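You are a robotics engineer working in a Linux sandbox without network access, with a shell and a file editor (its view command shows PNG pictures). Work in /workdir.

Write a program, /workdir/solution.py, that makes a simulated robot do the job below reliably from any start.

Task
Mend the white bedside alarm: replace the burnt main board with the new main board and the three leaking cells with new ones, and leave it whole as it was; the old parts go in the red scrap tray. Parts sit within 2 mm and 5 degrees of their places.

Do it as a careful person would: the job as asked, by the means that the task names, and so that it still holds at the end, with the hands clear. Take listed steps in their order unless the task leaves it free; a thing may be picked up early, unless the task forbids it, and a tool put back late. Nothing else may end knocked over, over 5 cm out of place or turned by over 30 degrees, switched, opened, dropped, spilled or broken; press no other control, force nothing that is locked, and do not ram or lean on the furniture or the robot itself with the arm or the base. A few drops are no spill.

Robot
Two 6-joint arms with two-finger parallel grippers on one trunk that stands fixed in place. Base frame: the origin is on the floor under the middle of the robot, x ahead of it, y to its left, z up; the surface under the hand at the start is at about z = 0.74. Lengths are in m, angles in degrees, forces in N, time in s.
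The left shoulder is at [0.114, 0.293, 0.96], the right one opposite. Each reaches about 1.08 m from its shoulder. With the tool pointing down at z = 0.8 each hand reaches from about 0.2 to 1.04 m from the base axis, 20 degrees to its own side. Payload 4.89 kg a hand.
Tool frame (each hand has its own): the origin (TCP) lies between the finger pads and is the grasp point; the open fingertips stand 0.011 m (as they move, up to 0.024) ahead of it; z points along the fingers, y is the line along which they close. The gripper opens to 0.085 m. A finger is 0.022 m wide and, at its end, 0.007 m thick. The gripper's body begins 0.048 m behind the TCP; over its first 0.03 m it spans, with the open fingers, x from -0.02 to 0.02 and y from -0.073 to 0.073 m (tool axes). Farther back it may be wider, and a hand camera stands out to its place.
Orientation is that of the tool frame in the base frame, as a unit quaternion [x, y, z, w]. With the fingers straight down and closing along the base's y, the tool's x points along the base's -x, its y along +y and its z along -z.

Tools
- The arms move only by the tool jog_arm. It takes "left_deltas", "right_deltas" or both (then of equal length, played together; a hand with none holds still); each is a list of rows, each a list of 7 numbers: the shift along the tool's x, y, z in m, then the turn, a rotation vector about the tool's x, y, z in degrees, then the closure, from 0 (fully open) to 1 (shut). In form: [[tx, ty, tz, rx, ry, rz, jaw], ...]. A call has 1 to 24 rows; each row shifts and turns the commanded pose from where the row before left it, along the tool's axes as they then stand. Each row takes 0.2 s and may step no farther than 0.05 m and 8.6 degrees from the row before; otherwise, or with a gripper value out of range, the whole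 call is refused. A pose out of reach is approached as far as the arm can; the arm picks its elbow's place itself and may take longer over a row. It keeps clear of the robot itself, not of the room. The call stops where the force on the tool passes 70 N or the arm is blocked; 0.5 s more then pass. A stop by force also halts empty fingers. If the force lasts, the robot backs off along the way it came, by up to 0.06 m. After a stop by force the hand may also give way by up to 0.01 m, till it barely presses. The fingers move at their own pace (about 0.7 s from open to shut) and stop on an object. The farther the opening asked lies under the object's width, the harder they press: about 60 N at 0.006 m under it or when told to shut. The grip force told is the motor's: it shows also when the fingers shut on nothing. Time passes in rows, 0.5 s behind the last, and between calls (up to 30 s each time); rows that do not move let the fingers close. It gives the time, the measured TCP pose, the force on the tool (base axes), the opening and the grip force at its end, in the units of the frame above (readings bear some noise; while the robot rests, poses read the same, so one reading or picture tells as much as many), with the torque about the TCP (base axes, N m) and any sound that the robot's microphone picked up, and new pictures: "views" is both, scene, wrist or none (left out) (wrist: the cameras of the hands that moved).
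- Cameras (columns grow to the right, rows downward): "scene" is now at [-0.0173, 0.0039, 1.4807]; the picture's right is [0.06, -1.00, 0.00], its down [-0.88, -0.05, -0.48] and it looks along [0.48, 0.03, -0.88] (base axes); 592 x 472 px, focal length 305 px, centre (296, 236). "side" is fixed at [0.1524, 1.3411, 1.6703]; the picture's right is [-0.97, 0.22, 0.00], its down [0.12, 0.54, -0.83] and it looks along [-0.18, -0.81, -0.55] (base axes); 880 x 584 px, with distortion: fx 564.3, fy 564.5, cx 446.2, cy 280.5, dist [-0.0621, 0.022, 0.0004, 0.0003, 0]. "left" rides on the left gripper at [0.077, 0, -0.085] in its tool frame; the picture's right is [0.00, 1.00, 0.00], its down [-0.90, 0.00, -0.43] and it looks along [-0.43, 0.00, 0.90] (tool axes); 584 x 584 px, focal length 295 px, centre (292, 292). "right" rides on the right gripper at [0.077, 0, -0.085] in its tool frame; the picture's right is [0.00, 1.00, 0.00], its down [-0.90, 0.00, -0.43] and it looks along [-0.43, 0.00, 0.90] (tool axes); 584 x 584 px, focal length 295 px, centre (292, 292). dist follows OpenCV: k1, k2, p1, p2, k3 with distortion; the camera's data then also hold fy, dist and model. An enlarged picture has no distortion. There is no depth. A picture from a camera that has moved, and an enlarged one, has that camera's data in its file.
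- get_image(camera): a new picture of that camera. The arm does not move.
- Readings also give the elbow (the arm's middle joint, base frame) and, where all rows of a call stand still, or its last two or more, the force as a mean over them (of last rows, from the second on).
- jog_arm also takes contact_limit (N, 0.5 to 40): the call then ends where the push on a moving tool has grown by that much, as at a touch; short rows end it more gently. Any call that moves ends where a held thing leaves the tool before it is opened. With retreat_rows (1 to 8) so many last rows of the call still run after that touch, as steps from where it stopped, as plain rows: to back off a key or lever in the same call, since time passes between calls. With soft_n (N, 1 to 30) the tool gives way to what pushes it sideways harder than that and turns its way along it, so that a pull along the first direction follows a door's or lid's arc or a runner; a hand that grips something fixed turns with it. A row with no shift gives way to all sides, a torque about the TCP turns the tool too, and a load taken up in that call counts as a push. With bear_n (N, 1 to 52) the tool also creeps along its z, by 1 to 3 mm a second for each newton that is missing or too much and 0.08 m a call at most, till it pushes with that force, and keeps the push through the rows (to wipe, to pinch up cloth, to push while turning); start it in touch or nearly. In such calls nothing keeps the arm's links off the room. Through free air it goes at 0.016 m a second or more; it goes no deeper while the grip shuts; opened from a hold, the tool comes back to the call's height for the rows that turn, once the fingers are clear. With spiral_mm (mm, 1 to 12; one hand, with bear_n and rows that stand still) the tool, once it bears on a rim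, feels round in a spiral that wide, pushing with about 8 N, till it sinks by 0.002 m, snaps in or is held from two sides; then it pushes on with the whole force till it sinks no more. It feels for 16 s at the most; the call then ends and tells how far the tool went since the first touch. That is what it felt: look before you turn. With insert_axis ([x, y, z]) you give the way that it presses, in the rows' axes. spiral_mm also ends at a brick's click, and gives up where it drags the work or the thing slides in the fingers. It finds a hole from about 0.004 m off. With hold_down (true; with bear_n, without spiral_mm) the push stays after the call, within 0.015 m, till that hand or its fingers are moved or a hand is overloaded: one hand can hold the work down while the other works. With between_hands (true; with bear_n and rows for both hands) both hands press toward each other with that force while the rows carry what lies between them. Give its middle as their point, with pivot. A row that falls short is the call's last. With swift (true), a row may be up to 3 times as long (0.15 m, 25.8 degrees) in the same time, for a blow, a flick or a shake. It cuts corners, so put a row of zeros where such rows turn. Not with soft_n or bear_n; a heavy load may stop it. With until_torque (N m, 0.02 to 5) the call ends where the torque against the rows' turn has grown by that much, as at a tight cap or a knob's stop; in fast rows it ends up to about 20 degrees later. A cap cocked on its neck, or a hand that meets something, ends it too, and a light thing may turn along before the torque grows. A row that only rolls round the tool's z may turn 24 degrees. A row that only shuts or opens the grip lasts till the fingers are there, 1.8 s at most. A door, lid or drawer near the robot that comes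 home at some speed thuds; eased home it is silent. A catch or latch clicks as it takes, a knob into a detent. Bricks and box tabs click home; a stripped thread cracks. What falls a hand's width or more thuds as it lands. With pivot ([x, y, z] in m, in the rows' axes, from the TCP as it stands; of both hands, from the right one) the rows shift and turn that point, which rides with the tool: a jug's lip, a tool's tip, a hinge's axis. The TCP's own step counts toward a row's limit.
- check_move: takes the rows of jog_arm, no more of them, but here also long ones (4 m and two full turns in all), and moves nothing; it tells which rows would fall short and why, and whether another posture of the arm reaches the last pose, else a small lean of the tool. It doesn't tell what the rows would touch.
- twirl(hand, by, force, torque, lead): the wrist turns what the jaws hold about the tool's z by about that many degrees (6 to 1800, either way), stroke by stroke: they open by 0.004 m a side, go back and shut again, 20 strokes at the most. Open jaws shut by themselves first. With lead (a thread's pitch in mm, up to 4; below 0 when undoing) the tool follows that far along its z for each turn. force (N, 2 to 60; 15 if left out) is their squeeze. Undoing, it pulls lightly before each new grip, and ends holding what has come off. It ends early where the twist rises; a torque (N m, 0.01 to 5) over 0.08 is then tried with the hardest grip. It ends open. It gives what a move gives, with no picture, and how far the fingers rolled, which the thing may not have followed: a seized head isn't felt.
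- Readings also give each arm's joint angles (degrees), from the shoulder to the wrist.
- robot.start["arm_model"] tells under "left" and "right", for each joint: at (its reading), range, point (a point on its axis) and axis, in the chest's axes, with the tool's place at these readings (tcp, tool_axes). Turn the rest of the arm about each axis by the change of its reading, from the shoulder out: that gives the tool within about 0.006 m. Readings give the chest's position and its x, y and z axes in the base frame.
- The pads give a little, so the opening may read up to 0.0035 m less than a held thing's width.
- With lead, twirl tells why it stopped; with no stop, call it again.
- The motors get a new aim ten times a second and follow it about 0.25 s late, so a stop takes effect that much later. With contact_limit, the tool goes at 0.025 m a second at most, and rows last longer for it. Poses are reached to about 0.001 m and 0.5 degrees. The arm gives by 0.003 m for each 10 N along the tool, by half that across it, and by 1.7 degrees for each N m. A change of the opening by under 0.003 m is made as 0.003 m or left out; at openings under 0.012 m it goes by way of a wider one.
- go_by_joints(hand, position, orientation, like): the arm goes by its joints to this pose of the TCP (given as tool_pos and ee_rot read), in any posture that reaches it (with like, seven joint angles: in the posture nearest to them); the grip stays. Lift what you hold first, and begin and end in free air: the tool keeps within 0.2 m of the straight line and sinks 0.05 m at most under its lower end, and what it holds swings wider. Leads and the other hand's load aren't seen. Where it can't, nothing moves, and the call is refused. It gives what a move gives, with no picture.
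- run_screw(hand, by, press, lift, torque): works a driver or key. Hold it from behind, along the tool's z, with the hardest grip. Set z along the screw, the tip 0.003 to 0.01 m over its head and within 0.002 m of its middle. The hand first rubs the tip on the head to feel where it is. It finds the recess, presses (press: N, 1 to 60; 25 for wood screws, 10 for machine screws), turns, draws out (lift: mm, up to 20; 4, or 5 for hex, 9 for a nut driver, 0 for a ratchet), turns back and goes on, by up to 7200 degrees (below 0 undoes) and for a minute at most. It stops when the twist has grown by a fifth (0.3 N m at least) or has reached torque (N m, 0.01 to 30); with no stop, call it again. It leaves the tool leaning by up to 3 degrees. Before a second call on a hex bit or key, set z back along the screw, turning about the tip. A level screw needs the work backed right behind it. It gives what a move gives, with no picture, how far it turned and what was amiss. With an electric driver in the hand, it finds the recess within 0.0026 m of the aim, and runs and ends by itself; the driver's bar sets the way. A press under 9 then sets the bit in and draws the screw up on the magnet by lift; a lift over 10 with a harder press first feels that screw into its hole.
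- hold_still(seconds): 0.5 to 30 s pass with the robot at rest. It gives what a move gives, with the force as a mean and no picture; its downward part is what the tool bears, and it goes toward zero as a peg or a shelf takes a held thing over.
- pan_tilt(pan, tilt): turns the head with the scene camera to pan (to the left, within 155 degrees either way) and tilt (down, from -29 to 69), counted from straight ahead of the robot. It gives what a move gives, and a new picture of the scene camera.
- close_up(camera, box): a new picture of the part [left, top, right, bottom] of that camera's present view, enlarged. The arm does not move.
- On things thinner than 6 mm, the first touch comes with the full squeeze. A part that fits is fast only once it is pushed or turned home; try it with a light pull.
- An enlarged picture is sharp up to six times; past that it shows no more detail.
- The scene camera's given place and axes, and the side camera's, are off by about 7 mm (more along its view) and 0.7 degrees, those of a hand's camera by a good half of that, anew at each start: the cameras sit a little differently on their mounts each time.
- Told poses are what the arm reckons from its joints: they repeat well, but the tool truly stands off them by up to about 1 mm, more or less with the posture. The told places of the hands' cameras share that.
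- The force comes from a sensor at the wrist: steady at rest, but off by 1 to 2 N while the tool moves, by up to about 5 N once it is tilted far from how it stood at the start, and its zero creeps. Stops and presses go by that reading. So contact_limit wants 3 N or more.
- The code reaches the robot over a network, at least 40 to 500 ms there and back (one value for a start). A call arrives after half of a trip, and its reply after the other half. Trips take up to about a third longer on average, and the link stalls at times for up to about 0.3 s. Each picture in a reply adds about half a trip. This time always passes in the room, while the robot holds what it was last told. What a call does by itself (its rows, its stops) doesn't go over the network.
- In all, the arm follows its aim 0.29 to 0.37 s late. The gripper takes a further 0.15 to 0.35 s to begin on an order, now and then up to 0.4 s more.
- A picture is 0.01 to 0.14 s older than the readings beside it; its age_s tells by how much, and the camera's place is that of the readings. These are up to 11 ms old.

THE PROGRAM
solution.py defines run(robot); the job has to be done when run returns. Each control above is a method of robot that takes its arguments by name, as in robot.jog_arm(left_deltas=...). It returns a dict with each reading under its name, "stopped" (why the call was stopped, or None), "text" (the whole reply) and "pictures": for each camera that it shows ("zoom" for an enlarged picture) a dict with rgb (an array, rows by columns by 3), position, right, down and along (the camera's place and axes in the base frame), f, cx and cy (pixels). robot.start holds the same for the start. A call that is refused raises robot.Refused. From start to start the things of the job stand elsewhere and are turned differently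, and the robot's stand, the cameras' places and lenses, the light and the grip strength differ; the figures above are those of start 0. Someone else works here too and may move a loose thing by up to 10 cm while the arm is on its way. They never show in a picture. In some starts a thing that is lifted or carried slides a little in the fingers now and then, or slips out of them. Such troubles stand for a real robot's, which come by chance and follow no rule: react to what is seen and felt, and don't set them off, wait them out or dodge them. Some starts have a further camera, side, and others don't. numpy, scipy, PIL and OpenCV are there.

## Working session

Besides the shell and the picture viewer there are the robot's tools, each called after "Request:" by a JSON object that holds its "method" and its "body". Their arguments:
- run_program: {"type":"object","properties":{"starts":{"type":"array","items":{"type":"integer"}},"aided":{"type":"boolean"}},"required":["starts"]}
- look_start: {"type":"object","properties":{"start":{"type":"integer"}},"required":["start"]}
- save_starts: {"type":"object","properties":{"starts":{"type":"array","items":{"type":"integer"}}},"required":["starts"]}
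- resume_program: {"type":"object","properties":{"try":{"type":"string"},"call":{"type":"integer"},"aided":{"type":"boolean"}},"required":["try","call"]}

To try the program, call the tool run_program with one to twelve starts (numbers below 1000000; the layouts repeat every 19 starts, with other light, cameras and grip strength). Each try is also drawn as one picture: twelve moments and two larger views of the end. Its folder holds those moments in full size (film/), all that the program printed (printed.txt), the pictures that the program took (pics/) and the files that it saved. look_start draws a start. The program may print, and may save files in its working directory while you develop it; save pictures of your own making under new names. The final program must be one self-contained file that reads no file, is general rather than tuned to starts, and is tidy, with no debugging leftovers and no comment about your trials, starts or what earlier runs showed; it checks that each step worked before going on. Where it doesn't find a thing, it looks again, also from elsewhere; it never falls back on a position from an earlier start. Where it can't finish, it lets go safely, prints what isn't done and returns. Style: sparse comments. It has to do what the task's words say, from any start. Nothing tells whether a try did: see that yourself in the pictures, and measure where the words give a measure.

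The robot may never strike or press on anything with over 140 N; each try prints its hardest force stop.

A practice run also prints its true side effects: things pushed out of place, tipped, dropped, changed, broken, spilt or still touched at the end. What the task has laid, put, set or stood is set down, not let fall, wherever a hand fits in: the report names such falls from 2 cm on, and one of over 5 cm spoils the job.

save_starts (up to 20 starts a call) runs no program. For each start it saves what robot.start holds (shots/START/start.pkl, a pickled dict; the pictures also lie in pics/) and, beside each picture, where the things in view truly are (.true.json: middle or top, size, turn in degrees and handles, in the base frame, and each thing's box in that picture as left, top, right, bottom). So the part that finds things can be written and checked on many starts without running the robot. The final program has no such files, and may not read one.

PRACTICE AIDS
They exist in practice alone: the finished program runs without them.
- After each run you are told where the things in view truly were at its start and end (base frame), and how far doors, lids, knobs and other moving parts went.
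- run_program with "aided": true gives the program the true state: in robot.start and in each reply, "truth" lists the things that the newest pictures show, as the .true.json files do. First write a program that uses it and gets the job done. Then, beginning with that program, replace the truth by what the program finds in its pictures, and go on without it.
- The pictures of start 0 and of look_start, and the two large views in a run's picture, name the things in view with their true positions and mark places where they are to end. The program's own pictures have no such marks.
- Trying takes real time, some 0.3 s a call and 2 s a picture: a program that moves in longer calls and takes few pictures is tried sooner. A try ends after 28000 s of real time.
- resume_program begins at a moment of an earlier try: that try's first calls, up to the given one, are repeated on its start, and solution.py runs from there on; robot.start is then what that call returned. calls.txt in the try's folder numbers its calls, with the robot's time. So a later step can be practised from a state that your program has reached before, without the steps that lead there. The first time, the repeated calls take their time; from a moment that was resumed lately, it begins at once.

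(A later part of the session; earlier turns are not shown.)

```bash
cd /workdir && cat src/b_robot.py; cat dev/hook.py
```

```text
# The robot

class Trouble(Exception):
    """A step did not work out."""


class Slipped(Trouble):
    """The held part has left the fingers."""

    def __init__(self, hand, part):
        super().__init__(f'the {part.name} slipped')
        self.hand, self.part = hand, part


WIDE = 0.0855
GIVE = 0.00023
RESOLUTION = 0.001
POINTING_DOWN = frame(roll=180)
STAND_STILL = [[0] * 6] * 2


def fingertip(width):
    """How far the fingertips stand ahead of the TCP at this opening."""
    swing = np.sin(np.radians(-5.4)) + width / 0.1143
    return 0.011 + 0.05715 * (np.sqrt(1 - swing ** 2) - np.cos(np.radians(40.6)))


def grip_at(x, y, z, width, yaw=0.0, lean=0.0, along=0.0):
    """Tool pose that puts a point of the fingertips' line, this far along it, at x, y, z."""
    return frame(x, y, z, yaw, lean) @ POINTING_DOWN @ frame(-along, 0, -fingertip(width))


class Link:
    """The robot with its latest readings and the sounds heard."""

    def __init__(self, robot):
        self.robot, self.last, self.heard = robot, robot.start, ''

    def call(self, tool, **arguments):
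        try:
            reply = getattr(self.robot, tool)(**arguments)
        except self.robot.Refused as refusal:
            raise Trouble(f'{tool} was refused: {refusal}')
        if 'left_tool_pos' in reply:
            self.last = reply
        self.heard += ' '.join(line for line in reply['text'].splitlines() if 'heard' in line)
        return reply

    def close_up(self, camera, box):
        return self.call('close_up', camera=camera, box=box)['pictures']['zoom']


class Arm:
    """Joint angles for a tool pose, from the robot's arm model."""

    ELBOW, ROLL = (25, 156.5), 170

    def __init__(self, start, name):
        model, joints = start['arm_model'][name], [0, 1, 3, 4, 5, 6]
        chest = np.eye(4)
        chest[:3, :3], chest[:3, 3] = np.transpose(start['chest axes']), start['chest position']
        self.home = np.radians(model['at'])[joints]
        self.points = apply(chest, model['point'])[joints]
        self.axes = (model['axis'] @ chest[:3, :3].T)[joints]
        self.tool = np.eye(4)
        self.tool[:3, :3], self.tool[:3, 3] = np.transpose(model['tool_axes']), model['tcp']
        self.tool = chest @ self.tool
        self.sense = np.sign(self.axes[5] @ self.tool[:3, 2])

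    def solve(self, goal):
        """The joint angles that come nearest to a pose, and whether they get there."""
        angles = self.home.copy()
        angles[5] -= self.sense * np.radians(wrap(heading(goal) - heading(self.tool)))
        for _ in range(40):
            chain, points, axes = np.eye(4), [], []
            for point, axis, turn in zip(self.points, self.axes, angles - self.home):
                points.append(apply(chain, point))
                axes.append(chain[:3, :3] @ axis)
                chain = chain @ nudge([*point, *axis * turn]) @ nudge([*-point, 0, 0, 0])
            tool = chain @ self.tool
            twist = cv2.Rodrigues(goal[:3, :3] @ tool[:3, :3].T)[0].ravel()
            error = np.concatenate([goal[:3, 3] - tool[:3, 3], 0.3 * twist])
            if norm(error) < 0.001:
                break
            slopes = np.hstack([np.cross(axes, tool[:3, 3] - points), 0.3 * np.array(axes)]).T
            step = np.linalg.solve(slopes.T @ slopes + 1e-4 * np.eye(6), slopes.T @ error)
            angles += step * min(1, 0.35 / np.abs(step).max())
        return wrap(np.degrees(angles)), norm(error) < 0.001

    def reaches(self, goal, margin=0):
        """Whether the elbow is neither stretched nor folded up at this pose."""
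        angles, there = self.solve(goal)
        return there and self.ELBOW[0] + margin < angles[2] < self.ELBOW[1] - margin

    def roll(self, goal):
        """How far the wrist is turned from its middle, counted like the heading."""
        return -self.sense * self.solve(goal)[0][5]

    def within_roll(self, goal):
        roll = self.roll(goal)
        return goal @ frame(yaw=roll - np.clip(roll, -self.ROLL, self.ROLL))

    def within_reach(self, goal):
        """The pose, shifted toward the middle of the arm's range as far as is needed."""
        out = goal[:2, 3] - self.points[0, :2]
        step = frame(*out / norm(out) * (0.01 if norm(out) < 0.65 else -0.01))
        for _ in range(30):
            if self.reaches(goal, -2):
                break
            goal = step @ goal
        return goal


class Hand:
    def __init__(self, link, name, rest):
        self.link, self.name, self.rest = link, name, rest
        self.arm = Arm(link.robot.start, name)
        self.opening = WIDE
        self.bias, self.cast = 0.0, np.zeros(2)
        self.part = self.held = None
        self.lens = View(link.robot.start['pictures'][name])
        self.camera, self.mount = inv(self.pose) @ self.lens.pose, np.eye(4)

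    def reading(self, what):
        return self.link.last[f'{self.name}_{what}']

    @property
    def pose(self):
        pose = frame(*self.reading('tool_pos'))
        pose[:3, :3] = Rotation.from_quat(self.reading('ee_rot')).as_matrix()
        return raised(pose, self.bias)

    @property
    def width(self):
        return self.reading('gripper_width')

    @property
    def force(self):
        return np.array(self.reading('force'))

    @property
    def push(self):
        return self.force[2]

    def blinds(self):
        """Boxes around the gripper and what it holds."""
        inner, tip = self.width / 2, fingertip(self.width)
        body = [[(-0.039, -0.039, -0.2), (0.039, 0.039, -0.0655)],
                [(-0.012, -0.039, -0.1), (0.012, 0.039, -0.05)]]
        finger = [[(-0.012, inner, tip - 0.04), (0.012, inner + 0.009, tip)],
                  [(-0.015, inner + 0.005, -0.03), (0.015, inner + 0.022, tip - 0.015)],
                  [(-0.021, inner + 0.002, -0.1), (0.021, 0.077, tip - 0.04)]]
        blinds = [(self.pose, box) for box in np.vstack([body, finger, np.multiply(finger, [1, -1, 1])])]
        return blinds + ([(self.pose @ self.held, 1.03 * self.part.shape.box)] if self.part else [])

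    def jut(self, pose):
        """How much lower than usual the fingertips or the held part reach if it has this pose."""
        tips = apply(inv(self.held), lattice([-0.011, 0.011], 0, fingertip(self.width)))
        lowest = apply(pose, np.vstack([tips, lattice(*self.part.shape.box.T)]))[:, 2].min()
        return max(0.0, pose[2, 3] - self.part.rest - lowest)

    def photo(self, points=None):
        """A picture of the hand's camera, enlarged to these points if there are any."""
        if points is None:
            picture = self.link.call('get_image', camera=self.name)['pictures'][self.name]
        else:
            self.lens.pose = self.pose @ self.camera @ self.mount
            picture = self.link.close_up(self.name, self.lens.window(points))
        view = View(picture, self.blinds(), self.cast)
        view.pose = raised(view.pose, self.bias) @ self.mount
        return view

    def jog(self, rows, **options):
        jaw = float(np.clip(1 - self.opening / WIDE, 0, 1))
        rows = [[*map(float, row), jaw] for row in rows]
        stopped = self.link.call('jog_arm', **{self.name + '_deltas': rows}, **options)['stopped']
        if stopped and 'left the tool' in stopped:
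            self.link.call('hold_still', seconds=0.6)
            stopped = None
        if self.part and self.width < self.part.width - 0.005:
            self.part.pose = self.pose @ self.held
            part, self.part = self.part, None
            raise Slipped(self, part)
        return stopped

    def rows(self, start, goal, step):
        """Rows along the straight line, turning the way that the wrist has room for."""
        spin = wrap(heading(goal) - heading(start))
        spin += 360 * round((self.arm.roll(goal) - self.arm.roll(start) - spin) / 360)
        rest = Rotation.from_matrix((inv(start) @ frame(yaw=-spin) @ goal)[:3, :3]).as_rotvec()
        shift = goal[:3, 3] - start[:3, 3]
        count = int(max(norm(shift) / step, (abs(spin) + np.degrees(norm(rest))) / 8)) + 1
        rows, before = [], start
        for t in np.arange(1, count + 1) / count:
            pose = frame(yaw=t * spin) @ start @ nudge([0, 0, 0, *t * rest])
            pose[:3, 3] = start[:3, 3] + t * shift
            row, before = inv(before) @ pose, pose
            rows.append([*row[:3, 3], *Rotation.from_matrix(row[:3, :3]).as_rotvec(degrees=True)])
        return rows

    def play(self, goal, step, **options):
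        for _ in range(5):
            rows = self.rows(self.pose, goal, step) + STAND_STILL
            stopped = self.jog(rows[:24], **options)
            if stopped or len(rows) <= 24:
                break
        return stopped

    def move(self, goal, step=0.04):
        """Moves through free air until the hand is there."""
        for _ in range(4):
            distance, angle = apart(self.pose, goal)
            if distance < 0.003 and angle < 1.2:
                return
            stopped = self.play(goal, step)
            if stopped:
                raise Trouble(f'the {self.name} hand was stopped: {stopped}')
        raise Trouble(f'the {self.name} hand fell short')

    def settle(self, goal):
        """Takes out the last small error, in whole steps of the arm's resolution."""
        for _ in range(3):
            error = (goal - self.pose)[:3, 3] / RESOLUTION
            shift = RESOLUTION * np.round(error) * (np.abs(error) > 0.6)
            turn = Rotation.from_matrix((inv(self.pose) @ goal)[:3, :3]).as_rotvec(degrees=True)
            turn *= np.abs(turn) > 0.45
            if not shift.any() and not turn.any():
                return
            self.jog([[*shift @ self.pose[:3, :3], *turn]] + STAND_STILL)

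    def lower(self, goal, force=4.0):
        """Goes gently to a pose; gives the height that is left if it touches before."""
        touched = self.play(goal, 0.004, contact_limit=force)
        gap = self.pose[2, 3] - goal[2, 3]
        return max(0.0, gap) if touched or gap > 0.003 else 0.0

    def shift(self, up):
        """Shifts the aim up or down, whatever the load, and waits for a steady force."""
        self.jog([[*self.pose[2, :3] * up, 0, 0, 0]] + STAND_STILL)

    def load(self, force):
        """Brings the upward force on the tool to this reading."""
        for _ in range(6):
            if abs(self.push - force) < 4:
                return
            self.shift(np.clip(GIVE * (self.push - force), -0.015, 0.015))

    def set_opening(self, width):
        if width != self.opening:
            self.opening = width
            self.jog([[0] * 6])

    def squeeze(self, width):
        """Shuts the fingers hard on something this wide; tells whether it is there."""
        self.set_opening(max(0.0, width - 0.011))
        return width - 0.0037 < self.width < width + 0.002


# ---- DEV HOOK (not part of the final program)
import time as _time, pickle as _pickle
_L = {'link': None, 'truth': [], 'depth': 0, 'n': 0}
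_LOG = open('log.txt', 'w')
def _p(T): return '(%.4f %.4f %.4f y%.1f p%.1f)' % (*T[:3, 3], heading(T), -np.degrees(np.arcsin(np.clip(T[2, 0], -1, 1))))
def _log(*a):
    k = _L['link']; print('%4d %6.1f' % (_L['n'], k.last['t'] if k else 0), ' ' * _L['depth'], *a, file=_LOG, flush=True)
def _name(shape): return next((k for k, v in globals().items() if v is shape), 'shape')
_call = Link.call
def _c(self, tool, **a):
    _L['link'] = self; _L['n'] += 1; r = _call(self, tool, **a)
    if r.get('truth'): _L['truth'] = r['truth']
    h = [x for x in r['text'].splitlines() if 'heard' in x]
    if h or r.get('stopped'): _log('!', h or '', (r.get('stopped') or '').replace('the force on the tool changed by as much as was asked', 'TOUCH').split('; the commanded')[0][:150])
    return r
Link.call = _c
def _near(P):
    ts = [t for t in _L['truth'] if any(k in t['name'] for k in ('cell', 'clock', 'main', 'lid', 'red scrap'))]
    if not ts: return ''
    t = min(ts, key=lambda t: norm(np.array(t.get('centre') or t['top']) - P[:3, 3] - [0, 0, .005]))
    return '~ %s %s %s %s' % (t['name'], t.get('centre') or t['top'], t.get('yaw'), t.get('tilt'))
_search, _fit = search, fit
def search(shape, views, guess, radius, turn=180):
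    r = _search(shape, views, guess, radius, turn); _log('search', _name(shape), 'r', radius, _p(r[0]), '%.2f' % r[1]); return r
_fits = []
def fit(shape, views, pose, *a, **k):
    r = _fit(shape, views, pose, *a, **k); _fits.append((shape, r)); return r
def _flush():
    if _fits:
        s, r = max(_fits, key=lambda f: f[1][1]); _log('fit', _name(s), _p(r[0]), '%.2f/%.2f' % (r[1], _fits[-1][1][1]), _near(r[0])); _fits.clear()
def _wrap(cls, name, after=None, enter=True):
    f = getattr(cls, name)
    def g(self, *a, **k):
        _flush()
        if enter: _log('>', name, *[x.name if hasattr(x, 'name') else x for x in a if hasattr(x, 'name') or isinstance(x, (str, int))])
        _L['depth'] += 1
        try: r = f(self, *a, **k)
        except Trouble as e: _log('EXC', name, e); raise
        finally: _flush(); _L['depth'] -= 1
        if after: _log('=', name, after(self, r, *a))
        return r
    setattr(cls, name, g)
def _h(h): return '%s %s F%s w%.4f' % (h.name, _p(h.pose), h.reading('force'), h.width)
for _n in ('survey', 'find', 'pick_up', 'pull_out', 'try_pull', 'put_in', 'dropped', 'finish', 'hold_clock', 'part_shell', 'press_on_top'): _wrap(Repair, _n)
_wrap(Repair, 'spot', lambda s, r, h, p, *a: '%s %s %s' % (h.name, p.name, r is not None), False)
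_wrap(Repair, 'measure_loose', lambda s, r, h, p, *a: _p(p.pose) + (' SEAT' if r is not None else ''), False)
_wrap(Repair, 'calibrate', lambda s, r, h: 'floor %.4f bias %.4f mount %s %s clock %s' % (s.floor, h.bias, (h.mount[:3, 3] * 1e3).round(2), Rotation.from_matrix(h.mount[:3, :3]).as_rotvec(degrees=True).round(2), _p(s.clock.pose)))
_fif = fit_in_fingers
def fit_in_fingers(shape, view, pose):
    _flush(); r = _fif(shape, view, pose); _fits.clear(); _log('held sunk %.1f %.2f' % (r[0] * 1e3, r[1]), 'at', _p(pose), _near(pose)); return r
_wrap(Repair, 'sunk_in_fingers', lambda s, r: 'SLID' if r > SLIDE else 'no', False)
_wrap(Repair, 'comes_free', lambda s, r, h, z: '%s %.1f' % (r, norm(h.force - z)), False)
_wrap(Repair, 'balance_colours', lambda s, r, h: '%s %s' % (h.name, h.cast.round(2)), False)
_wrap(Repair, 'held_squarely', lambda s, r: '%s %s' % (r, _mm(inv(s.right.part.grips[0].pose) @ inv(s.right.held))), False)
def _mm(T): return '[%.1f %.1f %.1f y%.1f]' % (*T[:3, 3] * 1e3, heading(T))
_wrap(Repair, 'press_home', lambda s, r, g, *a: '%s off %s' % (r, ((s.right.pose - g)[:3, 3] * 1e3).round(1)), False)
_wrap(Repair, 'free_place', lambda s, r, *a: _p(r), False)
_wrap(Repair, 'transfer')
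_wrap(Hand, 'settle', lambda s, r, g: 'off %s %.2f' % (((s.pose - g)[:3, 3] * 1e3).round(1), apart(s.pose, g)[1]), False)
_wrap(Hand, 'lower', lambda s, r, g, *a: 'gap %.1f side %s %s' % (r * 1e3, ((s.pose - g)[:2, 3] * 1e3).round(1), _h(s)), False)
_wrap(Hand, 'squeeze', lambda s, r, w: '%s %s' % (r, _h(s)), False)
_wrap(Hand, 'shift', lambda s, r, u: '%.1f z%.4f F%s' % (u * 1e3, s.pose[2, 3], s.reading('force')), False)

class _Pk(_pickle.Pickler):
    def persistent_id(self, o):
        if o is _L['link'].robot: return 'robot'
        if isinstance(o, (type, Shape, Cylinder, Grip)) or (isinstance(o, list) and o and isinstance(o[0], Grip)):
            return next((k for k, v in globals().items() if v is o and not k.startswith('_')), None)
def _load(f, robot):
    u = _pickle.Unpickler(open(f, 'rb')); u.persistent_load = lambda k: robot if k == 'robot' else globals()[k]; return u.load()
_VIEWS = []
_photo = Hand.photo
def _ph(self, points=None):
    v = _photo(self, points)
    _VIEWS.append((_L['n'], self.name, v.pose, v.blinds[:], self.pose, self.held if self.part else None, _L['truth'])); return v
Hand.photo = _ph
RESUME = None
def run(robot):
    if RESUME:
        repair, k0, _L['n'] = _load(RESUME, robot); _L['link'] = repair.link; repair.link.last = robot.start
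    if RESUME:
        for p in repair.parts: p.__dict__.setdefault('shunned', [])
        for h in (repair.left, repair.right): h.__dict__.setdefault('cast', np.array(globals().get('CAST', (0, 0))))
    else: repair, k0 = Repair(robot), 0
    globals().get('PRE', lambda r: 0)(repair)
    steps = repair.steps()
    k, setbacks = k0, 0
    try:
        while k < len(steps) and setbacks < 3 and k <= globals().get('LAST', 99):
            if _L['link'] and not setbacks:
                with open('ck%02d.pkl' % k, 'wb') as f: _Pk(f).dump((repair, k, _L['n']))
            try: _log('STEP', k, steps[k][0]); steps[k][1](); k += 1; setbacks = 0
            except Trouble as trouble:
                print(f'Could not {steps[k][0]}: {trouble}.'); setbacks += 1; repair.withdraw()
    finally: _pickle.dump(_VIEWS, open('views.pkl', 'wb'))
    repair.withdraw(); print('mended' if k == len(steps) else 'NOT DONE')
    print('calls', _L['n'], 't', repair.link.last['t'])
_wrap(Repair, 'pull', lambda s, r: '%s %s | %s' % (r, _h(s.left), _h(s.right)))
_wrap(Repair, 'pull_apart', lambda s, r, *a: '%s %s | %s' % (r, _h(s.left), _h(s.right)))
_wrap(Repair, 'look_around', lambda s, r, h, c: (np.save('holders%03d.npy' % _L['n'], apply(inv(levelled(c.pose)), r)), '%d %s' % (len(r), [int(g.intrusion(apply(inv(levelled(c.pose)), r))) for g in CELL_GRIPS]))[1], False)
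_wrap(Repair, 'take', lambda s, r, h, p, pose, g, *a: '%s grip %s' % (r, p.grips.index(g) if g in p.grips else '-'), False)
```

```bash
cd /workdir && cat src/a_vision.py; tail -5 solution.py; cat dev/pre269.py
```

```text
"""Mends the bedside alarm: new main board, new cells, old parts into the scrap tray.

The left hand holds the clock, the right hand does the work. Every part is measured by
fitting its edges to a hand-camera picture just before it is gripped or put in.
Lengths are in metres and angles in degrees; poses are 4 x 4 matrices in the base frame.
"""
import copy
from functools import partial

import cv2
import numpy as np
from numpy.linalg import inv, norm
from scipy.spatial.transform import Rotation


# Geometry

def frame(x=0.0, y=0.0, z=0.0, yaw=0.0, pitch=0.0, roll=0.0):
    pose = np.eye(4)
    pose[:3, :3] = Rotation.from_euler('ZYX', [yaw, pitch, roll], degrees=True).as_matrix()
    pose[:3, 3] = x, y, z
    return pose


def nudge(step):
    """Pose of a shift and a rotation vector in radians."""
    pose = np.eye(4)
    pose[:3, :3] = cv2.Rodrigues(np.array(step[3:], float))[0]
    pose[:3, 3] = step[:3]
    return pose


def apply(pose, points):
    return np.asarray(points, float) @ pose[:3, :3].T + pose[:3, 3]


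def wrap(angle):
    return (angle + 180) % 360 - 180


def heading(pose):
    return np.degrees(np.arctan2(pose[1, 0], pose[0, 0]))


def apart(a, b):
    """Distance and angle between two poses."""
    turn = Rotation.from_matrix(a[:3, :3].T @ b[:3, :3]).magnitude()
    return norm(a[:3, 3] - b[:3, 3]), np.degrees(turn)


def raised(pose, by):
    return frame(z=by) @ pose


def at_height(pose, z):
    return raised(pose, z - pose[2, 3])


def levelled(pose):
    return frame(*pose[:3, 3], heading(pose))


def depth(pose, box, points):
    """How far inside a box points lie, seen from above; below 0 outside it."""
    local = apply(inv(levelled(pose)), points)[..., :2]
    return np.minimum(local - box[0, :2], box[1, :2] - local).min(-1)


def raster(xs, ys, zs):
    return np.stack(np.meshgrid(xs, ys, zs, indexing='ij'), -1).astype(float)


def lattice(xs, ys, zs=0.0):
    return raster(xs, ys, zs).reshape(-1, 3)


def patch(x0, x1, y0, y1, z=0.0, step=0.005):
    return lattice(np.linspace(x0, x1, int((x1 - x0) / step) + 2),
                   np.linspace(y0, y1, int((y1 - y0) / step) + 2), z)


# Shapes. An edge sample is a row of point, tangent and the side it is seen from.

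def edge(a, b, seen_from=(0, 0, 1), step=0.004):
    a, b = np.array(a, float), np.array(b, float)
    count = max(1, int(norm(b - a) / step))
    points = a + np.outer((np.arange(count) + 0.5) / count, b - a)
    return np.hstack([points, np.tile([*(b - a) / norm(b - a), *seen_from], (count, 1))])


def rectangle(length, width, z, x=0.0, y=0.0, corner=0.001, walls=False, step=0.004):
    """Edges of a level rectangle; with walls, each is seen only from outside its wall."""
    a, b, sides = length / 2, width / 2, []
    for s in (-1, 1):
        sides.append(edge((x - a + corner, y + s * b, z), (x + a - corner, y + s * b, z),
                          (0, s, 0) if walls else (0, 0, 1), step))
        sides.append(edge((x + s * a, y - b + corner, z), (x + s * a, y + b - corner, z),
                          (s, 0, 0) if walls else (0, 0, 1), step))
    return np.vstack(sides)


def placed(pose, samples):
    turn = pose[:3, :3].T
    return np.hstack([apply(pose, samples[:, :3]), samples[:, 3:6] @ turn, samples[:, 6:] @ turn])


def border(length, width, z, step=0.01):
    return rectangle(length, width, z, step=step)[:, :3]


class Shape:
    """A part's edges and colours in its own frame, whose origin is under its middle."""

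    def __init__(self, size, edges, colours):
        self.box = np.array([[-0.5, -0.5, 0], [0.5, 0.5, 1]]) * size
        self.samples = np.vstack(edges)
        self.colours = colours

    def edges(self, eye):
        sight = eye - self.samples[:, :3]
        facing = np.sum(sight * self.samples[:, 6:], 1) / norm(sight, axis=1)
        return self.samples[facing > 0.08]


class Cylinder:
    """A cell, with the origin in its middle and x pointing to its minus end."""

    RADIUS, MINUS, BAND, PLUS = 0.00525, 0.0211, -0.0102, -0.0213

    def __init__(self, colours):
        self.box = np.array([[-1], [1]]) * [0.02225, self.RADIUS, self.RADIUS]
        self.colours = colours

    def edges(self, eye):
        middle = np.arctan2(eye[2], eye[1])
        half = np.arccos(min(1.0, self.RADIUS / norm(eye[1:])))
        out = []
        for angle in (middle - half, middle + half):
            y, z = self.RADIUS * np.cos(angle), self.RADIUS * np.sin(angle)
            out.append(edge((self.PLUS + 0.001, y, z), (self.MINUS - 0.001, y, z), step=0.0025))
        for x, count in ((self.MINUS, 5), (self.BAND, 7), (self.PLUS, 3)):
            for angle in middle + np.linspace(-0.6, 0.6, count):
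                c, s = np.cos(angle), np.sin(angle)
                out.append([[x, self.RADIUS * c, self.RADIUS * s, 0, -s, c, 0, c, s]])
        return np.vstack(out)


# The clock lies on its face; its x runs from the grille to the far end, its y to the snooze bar.
SHELL_SEAT = frame(z=0.010)
LID_SEAT = frame(0.014, 0, 0.026)
BOARD_SEAT = frame(-0.0224, 0, 0.011)
CELL_SEATS = [frame(x, -0.0005, 0.033, yaw=-90) for x in (0.038, 0.014, -0.010)]
MAT_THICKNESS = 0.011

SHELL_EDGES = np.vstack(
    [rectangle(0.15, 0.07, 0.016)]
    + [edge((x, -0.014, 0.016), (x, 0.014, 0.016), step=0.009)
       for slot in range(6) for x in -0.06125 + 0.00436 * slot + np.array([-0.001, 0.001])])
MARK_EDGES = np.vstack(
    [edge((x - 0.003, y, 0.016), (x + 0.003, y, 0.016), step=0.003)
     for x in (0.038, 0.014, -0.010) for y in (-0.00985, -0.00855)])
LID_EDGES = np.vstack([rectangle(0.075, 0.055, 0.015), rectangle(0.075, 0.055, 0, walls=True)])
CASE_FOOT = rectangle(0.15, 0.07, 0, walls=True, step=0.008)
BUZZER = frame(0.002, 0.002, 0.0105)
BOARD_EDGES = np.vstack(
    [rectangle(0.046, 0.034, 0.0016, corner=0.002, step=0.0025),
     rectangle(0.046, 0.034, 0, corner=0.002, walls=True),
     rectangle(0.022, 0.004, 0.004, y=-0.013, step=0.003)]
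    + [placed(BUZZER @ frame(yaw=yaw), edge((0.006, -0.001, 0), (0.006, 0.001, 0)))
       for yaw in range(0, 360, 20)])
BOARD_PATCH = border(0.040, 0.028, 0.0016, 0.005)


def housing(z):
    return [('plain', border(0.142, 0.062, z)), ('ground', border(0.17, 0.09, 0))]


CLOSED_CLOCK = Shape((0.15, 0.07, 0.041), [placed(SHELL_SEAT, SHELL_EDGES), CASE_FOOT,
                                           placed(LID_SEAT, LID_EDGES)], housing(0.026))
OPEN_BAY = Shape((0.15, 0.07, 0.038), [placed(SHELL_SEAT, SHELL_EDGES), CASE_FOOT], housing(0.026))
CASE = Shape((0.15, 0.07, 0.016),
             [rectangle(0.1503, 0.0702, 0.0145), rectangle(0.147, 0.0669, 0.0145, step=0.008),
              rectangle(0.124, 0.0498, 0.0061), edge((-0.027, 0.039, 0.0105), (0.027, 0.039, 0.0105))],
             housing(0.014))
SHELL = Shape((0.15, 0.07, 0.016), [SHELL_EDGES, MARK_EDGES], housing(0.016))
LID = Shape((0.075, 0.055, 0.015), [LID_EDGES],
            [('plain', border(0.065, 0.045, 0.015)), ('ground', border(0.095, 0.075, 0))])
NEW_BOARD = Shape((0.046, 0.034, 0.010), [BOARD_EDGES], [('green', BOARD_PATCH)])
OLD_BOARD = Shape((0.046, 0.034, 0.010), [BOARD_EDGES], [('dull', BOARD_PATCH)])
NEW_CELL = Cylinder([('blue', patch(-0.008, 0.019, -0.003, 0.003, 0, 0.004)),
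                     ('pale', patch(-0.019, -0.014, -0.002, 0.002, 0, 0.002))])
OLD_CELL = Cylinder([('warm', patch(-0.008, -0.003, -0.002, 0.002, 0.004, 0.002)),
                     ('dull', patch(-0.02, -0.012, -0.003, 0.003, 0.004, 0.002))])
TRAY = Shape((0.17, 0.12, 0.026), [rectangle(0.17, 0.12, 0.024, corner=0.012, step=0.008)],
             [('red', border(0.16, 0.11, 0.024)), ('ground', border(0.19, 0.14, 0.024))])
MAT = Shape((0.64, 0.32, 0), [rectangle(0.638, 0.318, 0, step=0.02)],
            [('mat', border(0.62, 0.30, 0, 0.03)), ('plain', border(0.66, 0.34, 0, 0.03))])


# Pictures

MAT_TINT = np.array([-0.31, 0.14])
LIKELY_CASTS = np.outer([-1, 0, 1, 2], [0.09, -0.06])
CONTRAST = np.array([[1 / 3, 1 / 3, 1 / 3], [1, 0, -1], [-0.5, 1, -0.5]], np.float32).T


def tint(rgb):
    """Red and blue against green, in logarithms."""
    logs = np.log(rgb + 8)
    return logs[..., [0, 2]] - logs[..., 1:2]


def colour_shares(tints):
    """How far each pixel is of each colour, from 0 to 1."""
    def ramp(value, low, high):
        return np.clip((value - low) / (high - low), 0, 1)

    r, b = tints[..., 0], tints[..., 1]
    blue = ramp(b, 0.28, 0.48) * ramp(-r, -0.2, 0)
    green = ramp(-r, 0.02, 0.15) * ramp(-b, 0.05, 0.2)
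    red = ramp(r, 0.25, 0.45)
    cool = ramp(b - r, 0.18, 0.34)
    return {'blue': blue, 'green': green, 'red': red,
            'mat': cool * (1 - blue) * (1 - green),
            'plain': (1 - cool) * (1 - red) * (1 - green),
            'pale': 1 - cool,
            'ground': (1 - red) * (0.7 + 0.3 * cool),
            'dull': (1 - cool) * (1 - red),
            'warm': ramp(r - b, 0.2, 0.45)}


class View:
    """A picture with its camera's pose and colour cast, and the boxes that may hide things in it."""

    def __init__(self, picture, blinds=(), cast=(0.0, 0.0)):
        self.pose = np.eye(4)
        axes = np.array([picture['right'], picture['down'], picture['along']]).T
        self.pose[:3, :3] = Rotation.from_matrix(axes).as_matrix()
        self.pose[:3, 3] = picture['position']
        self.f = picture['f']
        self.centre = np.array([picture['cx'], picture['cy']]) - 0.5
        self.rgb = cv2.GaussianBlur(picture['rgb'].astype(np.float32), (0, 0), 0.9)
        self.blinds, self.cast = list(blinds), cast

    def remounted(self, mount):
        other = copy.copy(self)
        other.pose = self.pose @ mount
        return other

    def without(self, blinds):
        other = copy.copy(self)
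        other.blinds = self.blinds + blinds
        return other

    def pixels(self, points, mount=np.eye(4)):
        local = apply(inv(self.pose @ mount), points)
        scale = self.f / np.maximum(local[..., 2], 1e-3)
        return self.centre + local[..., :2] * scale[..., None], scale

    def shows(self, points):
        pixels = self.pixels(points)[0]
        shown = np.all((pixels > 2) & (pixels < np.array(self.rgb.shape[1::-1]) - 3), -1)
        for pose, (low, high) in self.blinds:
            into = inv(pose)
            eye = apply(into, self.pose[:3, 3])
            ray = apply(into, points) - eye + 1e-9
            a, b = (low - eye) / ray, (high - eye) / ray
            enter, leave = np.minimum(a, b).max(-1), np.maximum(a, b).min(-1)
            shown &= (enter > leave) | (enter > 1) | (leave < 0)
        return shown

    def window(self, points):
        """The part of the picture that holds these points, as left, top, right, bottom."""
        pixels, size = self.pixels(points)[0], np.array(self.rgb.shape[1::-1])
        low = np.clip(pixels.min(0), 0, size - 50)
        return [int(v) for v in (*low, *np.clip(pixels.max(0), low + 50, size))]

    def sample(self, pixels, blur=0.0):
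        rgb = cv2.GaussianBlur(self.rgb, (0, 0), blur) if blur > 0.7 else self.rgb
        return cv2.remap(rgb, pixels.astype(np.float32), None, cv2.INTER_LINEAR,
                         borderMode=cv2.BORDER_REPLICATE)


def colour_cast(views, mat):
    """How far the mat's tint in these pictures is off its true one."""
    points = apply(mat, patch(-0.3, 0.3, -0.14, 0.14, step=0.01))
    rgb = [view.sample(view.pixels(points)[0][None])[0][view.shows(points)] for view in views]
    return np.median(tint(np.vstack(rgb)), 0) - MAT_TINT


def find_edges(view, samples, reach):
    """For each sample: the nearby image edge as a pixel and a normal, and its strength."""
    pixels, scale = view.pixels(samples[:, :3])
    along = view.pixels(samples[:, :3] + 0.0012 * samples[:, 3:6])[0] - pixels
    normal = along[:, ::-1] * [1, -1] / (norm(along, axis=1)[:, None] + 1e-9)
    span = max(2, int(np.ceil(reach * np.median(scale))))
    offsets = np.arange(-span - 2, span + 3)
    line = pixels[:, None] + offsets[:, None] * normal[:, None]
    profile = np.mean([view.sample(line + t * along[:, None]) for t in np.linspace(-1, 1, 5)], 0)
    slope = norm((profile[:, 2:] - profile[:, :-2]) @ CONTRAST, axis=2)
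    slope /= profile.mean((1, 2))[:, None] + 15
    before, middle, after = slope[:, :-2], slope[:, 1:-1], slope[:, 2:]
    peaks = np.where((middle >= before) & (middle > after), middle, 0)
    best = np.argmax(np.sqrt(peaks) * np.exp(-(offsets[2:-2] / span) ** 2), 1)
    pick = np.arange(len(best)), best
    bend = np.maximum(2 * middle[pick] - before[pick] - after[pick], 1e-6)
    shift = best - span + np.clip(0.5 * (after[pick] - before[pick]) / bend, -0.5, 0.5)
    return pixels + shift[:, None] * normal, normal, peaks[pick]


def spread(x=0.0, y=0.0, z=0.0, roll=0.0, pitch=0.0, yaw=0.0):
    return np.array([x, y, z, *np.radians([roll, pitch, yaw])])


LEVEL = spread(x=0.02, y=0.02, yaw=10)


def fit(shape, views, pose, free=LEVEL, free_mount=spread(), reach=0.003):
    """Fits a shape to pictures. Gives its pose, the share of its visible edges that were
    found (those along it count as much as those across), and the correction of the mount."""
    sigma = np.concatenate([free, free_mount])
    loose = np.flatnonzero(sigma)
    state, share = np.zeros(12), 0.0
    for window in np.geomspace(reach, 0.0008, 6):
        now, mount = pose @ nudge(state[:6]), nudge(state[6:])
        found = []
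        for view in views:
            seen = view.remounted(mount)
            samples = shape.edges(apply(inv(now), seen.pose[:3, 3]))
            samples = samples[seen.shows(apply(now, samples[:, :3]))]
            if len(samples) >= 8:
                found.append((view, samples, *find_edges(seen, placed(now, samples), window)))
        if not found:
            return pose, 0.0, np.eye(4)

        def misses(values):
            part, camera, out = pose @ nudge(values[:6]), nudge(values[6:]), []
            for view, samples, target, normal, _ in found:
                pixels, scale = view.pixels(apply(part, samples[:, :3]), camera)
                out.append(np.sum((pixels - target) * normal, 1) / scale)
            return np.concatenate(out)

        trust = np.clip(np.concatenate([f[4] for f in found]) / 0.06, 0, 1) ** 2
        miss = misses(state)
        slopes = np.array([(misses(state + 1e-5 * np.eye(12)[i]) - miss) / 1e-5 for i in loose]).T
        step = np.zeros(len(loose))
        for scale in (window / 2, window / 3, window / 4, window / 4):
            weight = trust / (1 + ((miss + slopes @ step) / scale) ** 2) ** 2 / 0.0003 ** 2
            prior = sigma[loose] ** -2
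            step = -np.linalg.solve(slopes.T * weight @ slopes + np.diag(prior),
                                    slopes.T * weight @ miss + prior * state[loose])
        state[loose] += step
        hits = (np.abs(miss + slopes @ step) < 0.0005) & (trust > 0.3)
        along = np.concatenate([np.abs(f[1][:, 3]) > 0.5 for f in found])
        share = np.mean([hits[group].sum() / max(group.sum(), 6) for group in (along, ~along)])
    return pose @ nudge(state[:6]), share, nudge(state[6:])


def best_fit(shape, views, guesses, *free, **options):
    """The pose and share of the best fit from several guesses; the first wins a tie."""
    return max((fit(shape, views, guess, *free, **options)[:2] for guess in guesses), key=lambda f: f[1])


def fit_in_fingers(shape, view, pose):
    """Fits a held part's height in the fingers; gives how far it has sunk and the share found."""
    samples = shape.edges(apply(inv(pose), view.pose[:3, 3]))
    samples = samples[view.shows(apply(pose, samples[:, :3]))]
    shown = Shape((0, 0, 0), [samples], ())
    fits = [fit(shown, [view], raised(pose, z), spread(z=0.005), reach=0.0012)
            for z in np.arange(-4, 2) * 0.002]
    strengths = [np.sqrt(find_edges(view, placed(f[0], samples), 0.0002)[2]).sum() for f in fits]
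    best, share, _ = fits[np.argmax(strengths)]
    return pose[2, 3] - best[2, 3], share


class Plan:
    """The pictures redrawn from straight above, for one height."""

    def __init__(self, views, xs, ys, z):
        points = raster(xs, ys, z)[:, :, 0]
        self.known = np.zeros(points.shape[:2], bool)
        rgb = np.zeros(points.shape, np.float32)
        tints = np.zeros((*self.known.shape, 2), np.float32)
        for view in views:
            pixels, scale = view.pixels(points)
            fresh = view.shows(points) & ~self.known
            if fresh.any():
                rgb[fresh] = view.sample(pixels, 0.4 * (xs[1] - xs[0]) * np.median(scale[fresh]))[fresh]
                tints[fresh] = tint(rgb[fresh]) - view.cast
                self.known |= fresh
        self.colours = colour_shares(tints)
        self.grey = rgb.mean(2).astype(np.uint8)
        dx, dy = np.gradient(rgb @ CONTRAST, axis=(0, 1))
        power = np.sum(dx * dx + dy * dy, 2) + (0.04 * (rgb.mean(2) + 15)) ** 2
        self.grain = np.sum(dx * dx - dy * dy, 2) / power, np.sum(2 * dx * dy, 2) / power
        self.known = cv2.erode(self.known.astype(np.uint8), np.ones((3, 3))) > 0
        self.layers = {}

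    def obstacles(self):
        """Where the mat is covered, or darker than around, with a margin of two cells."""
        dark = self.grey + 8.0 < 0.75 * (cv2.medianBlur(self.grey, 15) + 8.0)
        return cv2.dilate((dark | (self.layer('mat') < 0.5)).astype(np.uint8), np.ones((5, 5))) > 0

    def layer(self, key):
        """Evidence for a colour, or for edges whose normal lies at key * 10 degrees."""
        if key not in self.layers:
            if isinstance(key, str):
                values = self.colours[key]
            else:
                angle = np.radians(20 * key)
                values = np.maximum(self.grain[0] * np.cos(angle) + self.grain[1] * np.sin(angle), 0)
            self.layers[key] = np.where(self.known, values, 0.4).astype(np.float32)
        return self.layers[key]


def search(shape, views, guess, radius, turn=180):
    """The best level pose of a shape within a radius and a turn of a guess, and its score."""
    extent = norm(shape.box[1, :2])
    cell = np.clip(radius / 60, 0.0008, max(0.0016, extent / 40))
    pad, half = int(1.5 * extent / cell) + 3, int(radius / cell)
    ticks = np.arange(-half - pad, half + pad + 1) * cell
    xs, ys, side = guess[0, 3] + ticks, guess[1, 3] + ticks, 2 * half + 1
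    plans = {}

    def evidence(points, keys):
        total = np.zeros((side, side), np.float32)
        for (x, y, z), key in zip(points, keys):
            level = round(z / 0.002)
            if level not in plans:
                plans[level] = Plan(views, xs, ys, guess[2, 3] + 0.002 * level)
            i, j = pad + round(x / cell), pad + round(y / cell)
            total += plans[level].layer(key)[i:i + side, j:j + side]
        return total / len(points)

    samples = shape.edges(np.array([0, 0, 10.0]))
    samples = samples[np.linspace(0, len(samples) - 1, min(90, len(samples))).astype(int)]
    step = np.degrees(1.5 * cell / extent)
    best = 0.0, guess
    for yaw in heading(guess) + np.linspace(-turn, turn, 2 * int(turn / step) + 3):
        turned = placed(frame(yaw=yaw), samples)
        normals = np.degrees(np.arctan2(turned[:, 3], -turned[:, 4]))
        score = evidence(turned[:, :3], np.round(normals / 10).astype(int) % 18)
        for name, points in shape.colours:
            score *= evidence(apply(frame(yaw=yaw), points), [name] * len(points))
        i, j = np.unravel_index(np.argmax(score), score.shape)
        if score[i, j] > best[0]:
            best = score[i, j], frame(xs[pad + i], ys[pad + j], guess[2, 3], yaw)
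    return best[1], best[0]


def holders_around(views, pose):
    """Points beside a lying cell that are dark in all the pictures that show them."""
    points = apply(levelled(pose), 0.001 * lattice(range(-45, 46), range(-30, 31), [-1, 1, 3]))
    shown, dark = 0, True
    for view in views:
        seen = view.without([(pose, 1.05 * NEW_CELL.box)]).shows(points)
        grey = view.sample(view.pixels(points)[0][None])[0].mean(1)
        dark &= ~seen | (grey < 0.62 * np.median(grey))
        shown += seen
    return points[dark & (shown > 1)]


def shows_plus_signs(views, pose):
    """Whether a new cell at this pose has its red crosses on a white band at its plus end."""
    band = np.array([[x, Cylinder.RADIUS * np.sin(a), Cylinder.RADIUS * np.cos(a)]
                     for x in np.linspace(-0.0195, -0.012, 12) for a in np.linspace(-0.8, 0.8, 14)])
    tints = np.vstack([tint(view.sample(view.pixels(apply(pose, band))[0][None])[0]) - view.cast
                       for view in views])
    redness = tints[:, 0] - np.maximum(tints[:, 1], 0)
    return np.percentile(redness, 95) > 0.25 > np.percentile(redness, 25)
_wrap(Repair, 'pull_apart', lambda s, r, *a: '%s %s | %s' % (r, _h(s.left), _h(s.right)))
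_wrap(Repair, 'look_around', lambda s, r, h, c: (np.save('holders%03d.npy' % _L['n'], apply(inv(levelled(c.pose)), r)), '%d %s' % (len(r), [int(g.intrusion(apply(inv(levelled(c.pose)), r))) for g in CELL_GRIPS]))[1], False)
_wrap(Repair, 'take', lambda s, r, h, p, pose, g, *a: '%s grip %s' % (r, p.grips.index(g) if g in p.grips else '-'), False)
RESUME='/workdir/runs/058_start269/ck10.pkl'
LAST=11
RESUME='/workdir/runs/058_start269/ck03.pkl'
LAST=3
def PRE(r):
    c=r.old_cells[1]; c.fitted=False; c.pose=r.clock.pose@c.seat; r.right.opening=0.0; r.link.heard='pop'
    _log('truth',[(t['name'],t.get('centre'),t.get('tilt')) for t in r.link.robot.start.get('truth',[]) if 'leak' in t['name']])
    r.dropped(r.right,c)
```

Request:
{"method": "resume_program", "body": {"try": "058_start269", "call": 304, "aided": true}}

```text
start 269: the program ran to its end; ended at 807 s after 109 calls; force stops 0; side effects: none; picture: runs/062_start269/film.png
truly, at the start (base frame, m): clock front case middle [0.451, 0.073, 0.759], turned -128.0 degrees; new main board middle [0.426, -0.076, 0.764], turned -96.0 degrees; clock back shell middle [0.45, 0.075, 0.775], turned -128.0 degrees; new cell middle [0.41, -0.17, 0.756], turned 8.0 degrees; new cell middle [0.351, -0.183, 0.756], turned 17.0 degrees; new cell middle [0.431, -0.235, 0.756], turned -114.0 degrees; battery bay lid middle [0.441, 0.064, 0.785], turned -128.0 degrees; red scrap tray top [0.568, -0.157, 0.755], turned -96.0 degrees; scrap tray middle [0.568, -0.157, 0.764], turned -96.0 degrees; leaflet middle [0.852, 0.146, 0.873], turned -88.0 degrees; project board middle [0.515, 0.055, 0.75], turned -96.0 degrees; teal t-shirt middle [0.644, 0.587, 0.776], its own corners (two of the hem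, then the upper outer ends) [[0.589, 0.542, 0.741], [0.626, 0.658, 0.741], [0.567, 0.587, 0.744], [0.668, 0.507, 0.741]], the middle of its top edge [0.603, 0.507, 0.762], 14% lying open
truly, at the end (base frame, m): clock front case middle [0.459, 0.077, 0.759], turned -127.0 degrees; clock back shell middle [0.457, 0.078, 0.775], turned -127.0 degrees; new cell middle [0.449, 0.067, 0.784], turned -127.0 degrees; new cell middle [0.434, 0.048, 0.784], turned -128.0 degrees; new cell middle [0.463, 0.087, 0.784], turned -127.0 degrees; battery bay lid middle [0.439, 0.278, 0.758], turned -128.0 degrees; burnt main board middle [0.563, -0.203, 0.76], turned 174.0 degrees; leaking cell middle [0.57, -0.151, 0.76], turned -96.0 degrees; leaking cell middle [0.573, -0.127, 0.76], turned -97.0 degrees; leaking cell middle [0.575, -0.101, 0.76], turned -97.0 degrees; red scrap tray top [0.568, -0.157, 0.755], turned -96.0 degrees; banana plug middle [0.424, 0.698, 0.746], turned 180.0 degrees; banana plug middle [0.386, 0.698, 0.746], turned -180.0 degrees; banana plug middle [0.466, 0.698, 0.746], turned 180.0 degrees; banana plug middle [0.344, 0.698, 0.746], turned 180.0 degrees; banana plug middle [0.504, 0.698, 0.746], turned 180.0 degrees
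NOT DONE
calls 413 t 807.0
```

```bash
cd /workdir; cat runs/062_start269/log.txt | cut -c1-220 | grep -v "settle" | head -150
```

```text
 304  615.2  STEP 10 fit new cell 2
 304  615.2  > put_in new cell 2 20
 304  615.2   > pick_up right new cell 2
 307  621.2      search NEW_CELL r 0.018 (0.4095 -0.1689 0.7540 y-79.2 p0.0) 0.77
 307  621.2     = spot right new cell 2 True
 309  623.4     fit NEW_CELL (0.4100 -0.1703 0.7570 y-82.2 p-0.9) 1.00/1.00 ~ new cell [0.411, -0.17, 0.756] 8.0 0
 309  623.4    = measure_loose (0.4098 -0.1698 0.7558 y-82.5 p-0.0)
 311  629.3      !  stopped in row 15 (right hand): TOUCH
 311  629.3     = lower gap 7.9 side [ 0.  -0.4] right (0.4098 -0.1702 0.7841 y-82.7 p-0.4) F[-0.8, 0.1, 0.8] w0.0169
 313  632.6    = take False grip 0
 315  634.4      search NEW_CELL r 0.018 (0.4098 -0.1698 0.7558 y-79.5 p0.0) 0.75
 315  634.4     = spot right new cell 2 True
 317  636.5     fit NEW_CELL (0.4100 -0.1704 0.7569 y-82.1 p-0.9) 1.00/1.00 ~ new cell [0.411, -0.17, 0.756] 8.0 0
 317  636.5    = measure_loose (0.4097 -0.1700 0.7558 y-82.5 p-0.0)
 323  643.2    = look_around 878 [408, 198, 779, 250, 166, 55, 267, 292, 304, 360, 407, 151, 215, 37, 323, 539, 256, 789, 292, 763]
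 326  651.2      !  stopped in row 16 (right hand): TOUCH
 326  651.2     = lower gap 2.1 side [-0.1  0.1] right (0.4134 -0.1986 0.7783 y-82.7 p-0.1) F[-0.9, 0.4, 0.9] w0.0140
 328  654.2     = squeeze True right (0.4132 -0.1987 0.7797 y-82.7 p-0.1) F[-0.6, -0.5, 1.2] w0.0096
 328  654.2    = take True grip 13
 329  655.7     = shift 4.0 z0.7835 F[-0.6, -0.2, -0.4]
 329  655.7    = comes_free True 0.9
 330  657.6   = held_squarely False [28.9 0.2 -3.5 y0.2]
 330  657.6   > transfer right new cell 2
 330  657.6    = free_place (0.5101 0.0046 0.7556 y-127.0 p0.0)
 332  665.2     !  stopped in row 14 (right hand): TOUCH
 332  665.2    = lower gap 12.2 side [ 0.3 -0.3] right (0.4928 -0.0187 0.7797 y-127.2 p-0.2) F[-0.6, 0.1, 0.1] w0.0096
 335  670.6   > pick_up right new cell 2
 338  673.6      search NEW_CELL r 0.018 (0.5093 0.0046 0.7556 y-127.0 p0.0) 0.88
 338  673.6     = spot right new cell 2 True
 340  675.7     fit NEW_CELL (0.5090 0.0045 0.7565 y-127.4 p-0.8) 1.00/1.00 ~ new cell [0.511, 0.004, 0.756] -37.0 7
 340  675.7    = measure_loose (0.5093 0.0047 0.7557 y-127.3 p-0.0)
 341  680.5     = lower gap 0.0 side [-0.1  0.1] right (0.5092 0.0048 0.7768 y-127.2 p-0.3) F[-1.1, -0.3, 0.0] w0.0164
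 343  683.5     = squeeze True right (0.5092 0.0046 0.7757 y-127.2 p0.3) F[-0.6, -0.1, 0.4] w0.0099
 343  683.5    = take True grip 0
 344  684.9     = shift 4.0 z0.7797 F[0.0, 0.0, -0.2]
 344  684.9    = comes_free True 1.2
 345  686.8   = held_squarely True [0.2 -0.1 0.5 y-0.1]
 347  690.6    search OPEN_BAY r 0.015 (0.4581 0.0817 0.7503 y-127.0 p0.0) 0.49
 347  690.6    fit OPEN_BAY (0.4583 0.0817 0.7505 y-127.2 p-0.0) 0.95/0.85 ~ clock front case [0.461, 0.08, 0.759] -127.0 0
 347  690.6   = spot right clock True
 348  690.6    held sunk -0.4 0.88 at (0.4488 0.0704 0.7998 y142.9 p-0.1) ~ new cell [0.45, 0.069, 0.8] -127.0 2
 348  690.6   = sunk_in_fingers no
 350  695.0     !  stopped in row 4 (right hand): TOUCH
 350  695.0    = lower gap 3.8 side [-0.2 -0.1] right (0.4495 0.0709 0.8071 y143.0 p0.2) F[-0.9, 0.1, -0.2] w0.0099
 351  696.5    = shift -3.0 z0.8069 F[-1.3, -0.4, 3.9]
 352  698.0     ! ['heard: snap'] 
 352  698.0    = shift -3.0 z0.8042 F[-1.5, -1.0, 4.3]
 352  698.0   = press_home True off [0.4 0.1 0.9]
 355  703.4  STEP 11 fit new cell 3
 355  703.4  > put_in new cell 3 20
 355  703.4   > pick_up right new cell 3
 358  707.4      search NEW_CELL r 0.018 (0.4311 -0.2337 0.7540 y154.8 p-0.0) 0.70
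 358  707.4     = spot right new cell 3 True
 360  709.5     fit NEW_CELL (0.4299 -0.2336 0.7566 y155.9 p-0.8) 1.00/0.99 ~ new cell [0.431, -0.235, 0.756] -114.0 0
 360  709.5    = measure_loose (0.4302 -0.2339 0.7557 y155.9 p-0.0)
 361  714.2     = lower gap 0.0 side [-1. -0.] right (0.4292 -0.2339 0.7770 y155.8 p-0.1) F[-0.6, 0.4, 0.9] w0.0169
 365  724.5     = squeeze False right (0.4313 -0.2323 0.7767 y156.2 p-0.0) F[-2.6, 7.0, 6.2] w0.0133
 368  730.5    = take False grip 0
 370  732.2      search NEW_CELL r 0.018 (0.4310 -0.2331 0.7557 y155.9 p-0.0) 0.75
 370  732.2     = spot right new cell 3 True
 372  734.4     fit NEW_CELL (0.4302 -0.2332 0.7561 y157.8 p-0.6) 0.99/0.99 ~ new cell [0.431, -0.234, 0.756] -112.0 0
 372  734.4    = measure_loose (0.4304 -0.2333 0.7556 y158.0 p-0.0)
 378  740.9    = look_around 402 [273, 202, 261, 350, 0, 84, 0, 123, 164, 268, 207, 197, 0, 155, 0, 363, 202, 308, 202, 310]
 381  748.3     = lower gap 0.0 side [ 0.6 -0.3] right (0.4458 -0.2396 0.7760 y157.7 p-0.0) F[-0.6, -0.6, 0.6] w0.0164
 383  751.3     = squeeze True right (0.4446 -0.2396 0.7762 y157.7 p-0.0) F[-0.6, 0.0, 0.8] w0.0099
 383  751.3    = take True grip 4
 384  752.8     = shift 4.0 z0.7804 F[-0.7, -0.2, -0.3]
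 384  752.8    = comes_free True 0.9
 385  754.6   = held_squarely False [-15.6 -0.1 -0.1 y0.3]
 385  754.6   > transfer right new cell 3
 385  754.6    = free_place (0.4902 -0.0105 0.7556 y-127.2 p0.0)
 387  763.0     !  stopped in row 14 (right hand): TOUCH
 387  763.0    = lower gap 10.9 side [-0.1 -0.9] right (0.4996 0.0009 0.7750 y-127.2 p-0.1) F[-0.4, -0.1, 0.5] w0.0099
 390  768.0   > pick_up right new cell 3
 393  770.8      search NEW_CELL r 0.018 (0.4902 -0.0113 0.7556 y-127.2 p0.0) 0.83
 393  770.8     = spot right new cell 3 True
 395  772.9     fit NEW_CELL (0.4897 -0.0113 0.7563 y-127.7 p-1.0) 1.00/1.00 ~ new cell [0.491, -0.012, 0.756] -38.0 0
 395  772.9    = measure_loose (0.4898 -0.0110 0.7557 y-127.9 p-0.0)
 396  777.6     = lower gap 0.0 side [ 0.2 -0.2] right (0.4900 -0.0112 0.7769 y-127.7 p-0.1) F[-0.9, 0.0, 0.6] w0.0169
 398  780.6     = squeeze True right (0.4903 -0.0112 0.7759 y-127.7 p-0.1) F[-0.7, -0.1, 0.6] w0.0099
 398  780.6    = take True grip 0
 399  782.1     = shift 4.0 z0.7788 F[-0.6, 0.2, 0.0]
 399  782.1    = comes_free True 0.7
 400  784.0   = held_squarely True [-0.2 0.1 0.3 y-0.2]
 402  787.8    search OPEN_BAY r 0.015 (0.4575 0.0801 0.7503 y-126.4 p0.0) 0.48
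 402  787.8    fit OPEN_BAY (0.4572 0.0800 0.7505 y-127.1 p-0.0) 0.95/0.62 ~ clock front case [0.46, 0.078, 0.759] -127.0 0
 402  787.8   = spot right clock True
 403  787.8    held sunk -0.9 1.00 at (0.4638 0.0900 0.7992 y142.8 p0.2) ~ new cell [0.465, 0.089, 0.801] -127.0 0
 403  787.8   = sunk_in_fingers no
 406  793.8     !  stopped in row 5 (right hand): TOUCH
 406  793.8    = lower gap 3.4 side [-0.1 -0.1] right (0.4629 0.0886 0.8069 y143.2 p-0.3) F[-1.1, -0.1, -0.8] w0.0099
 407  795.4    = shift -3.0 z0.8065 F[-1.7, -0.8, 5.5]
 408  796.8     ! ['heard: snap'] 
 408  796.8    = shift -3.0 z0.8032 F[-2.0, -1.6, 5.5]
 409  798.3    = shift 1.3 z0.8032 F[-1.0, -0.2, 3.6]
 409  798.3   = press_home True off [ 0.1  0.5 -0.3]
```

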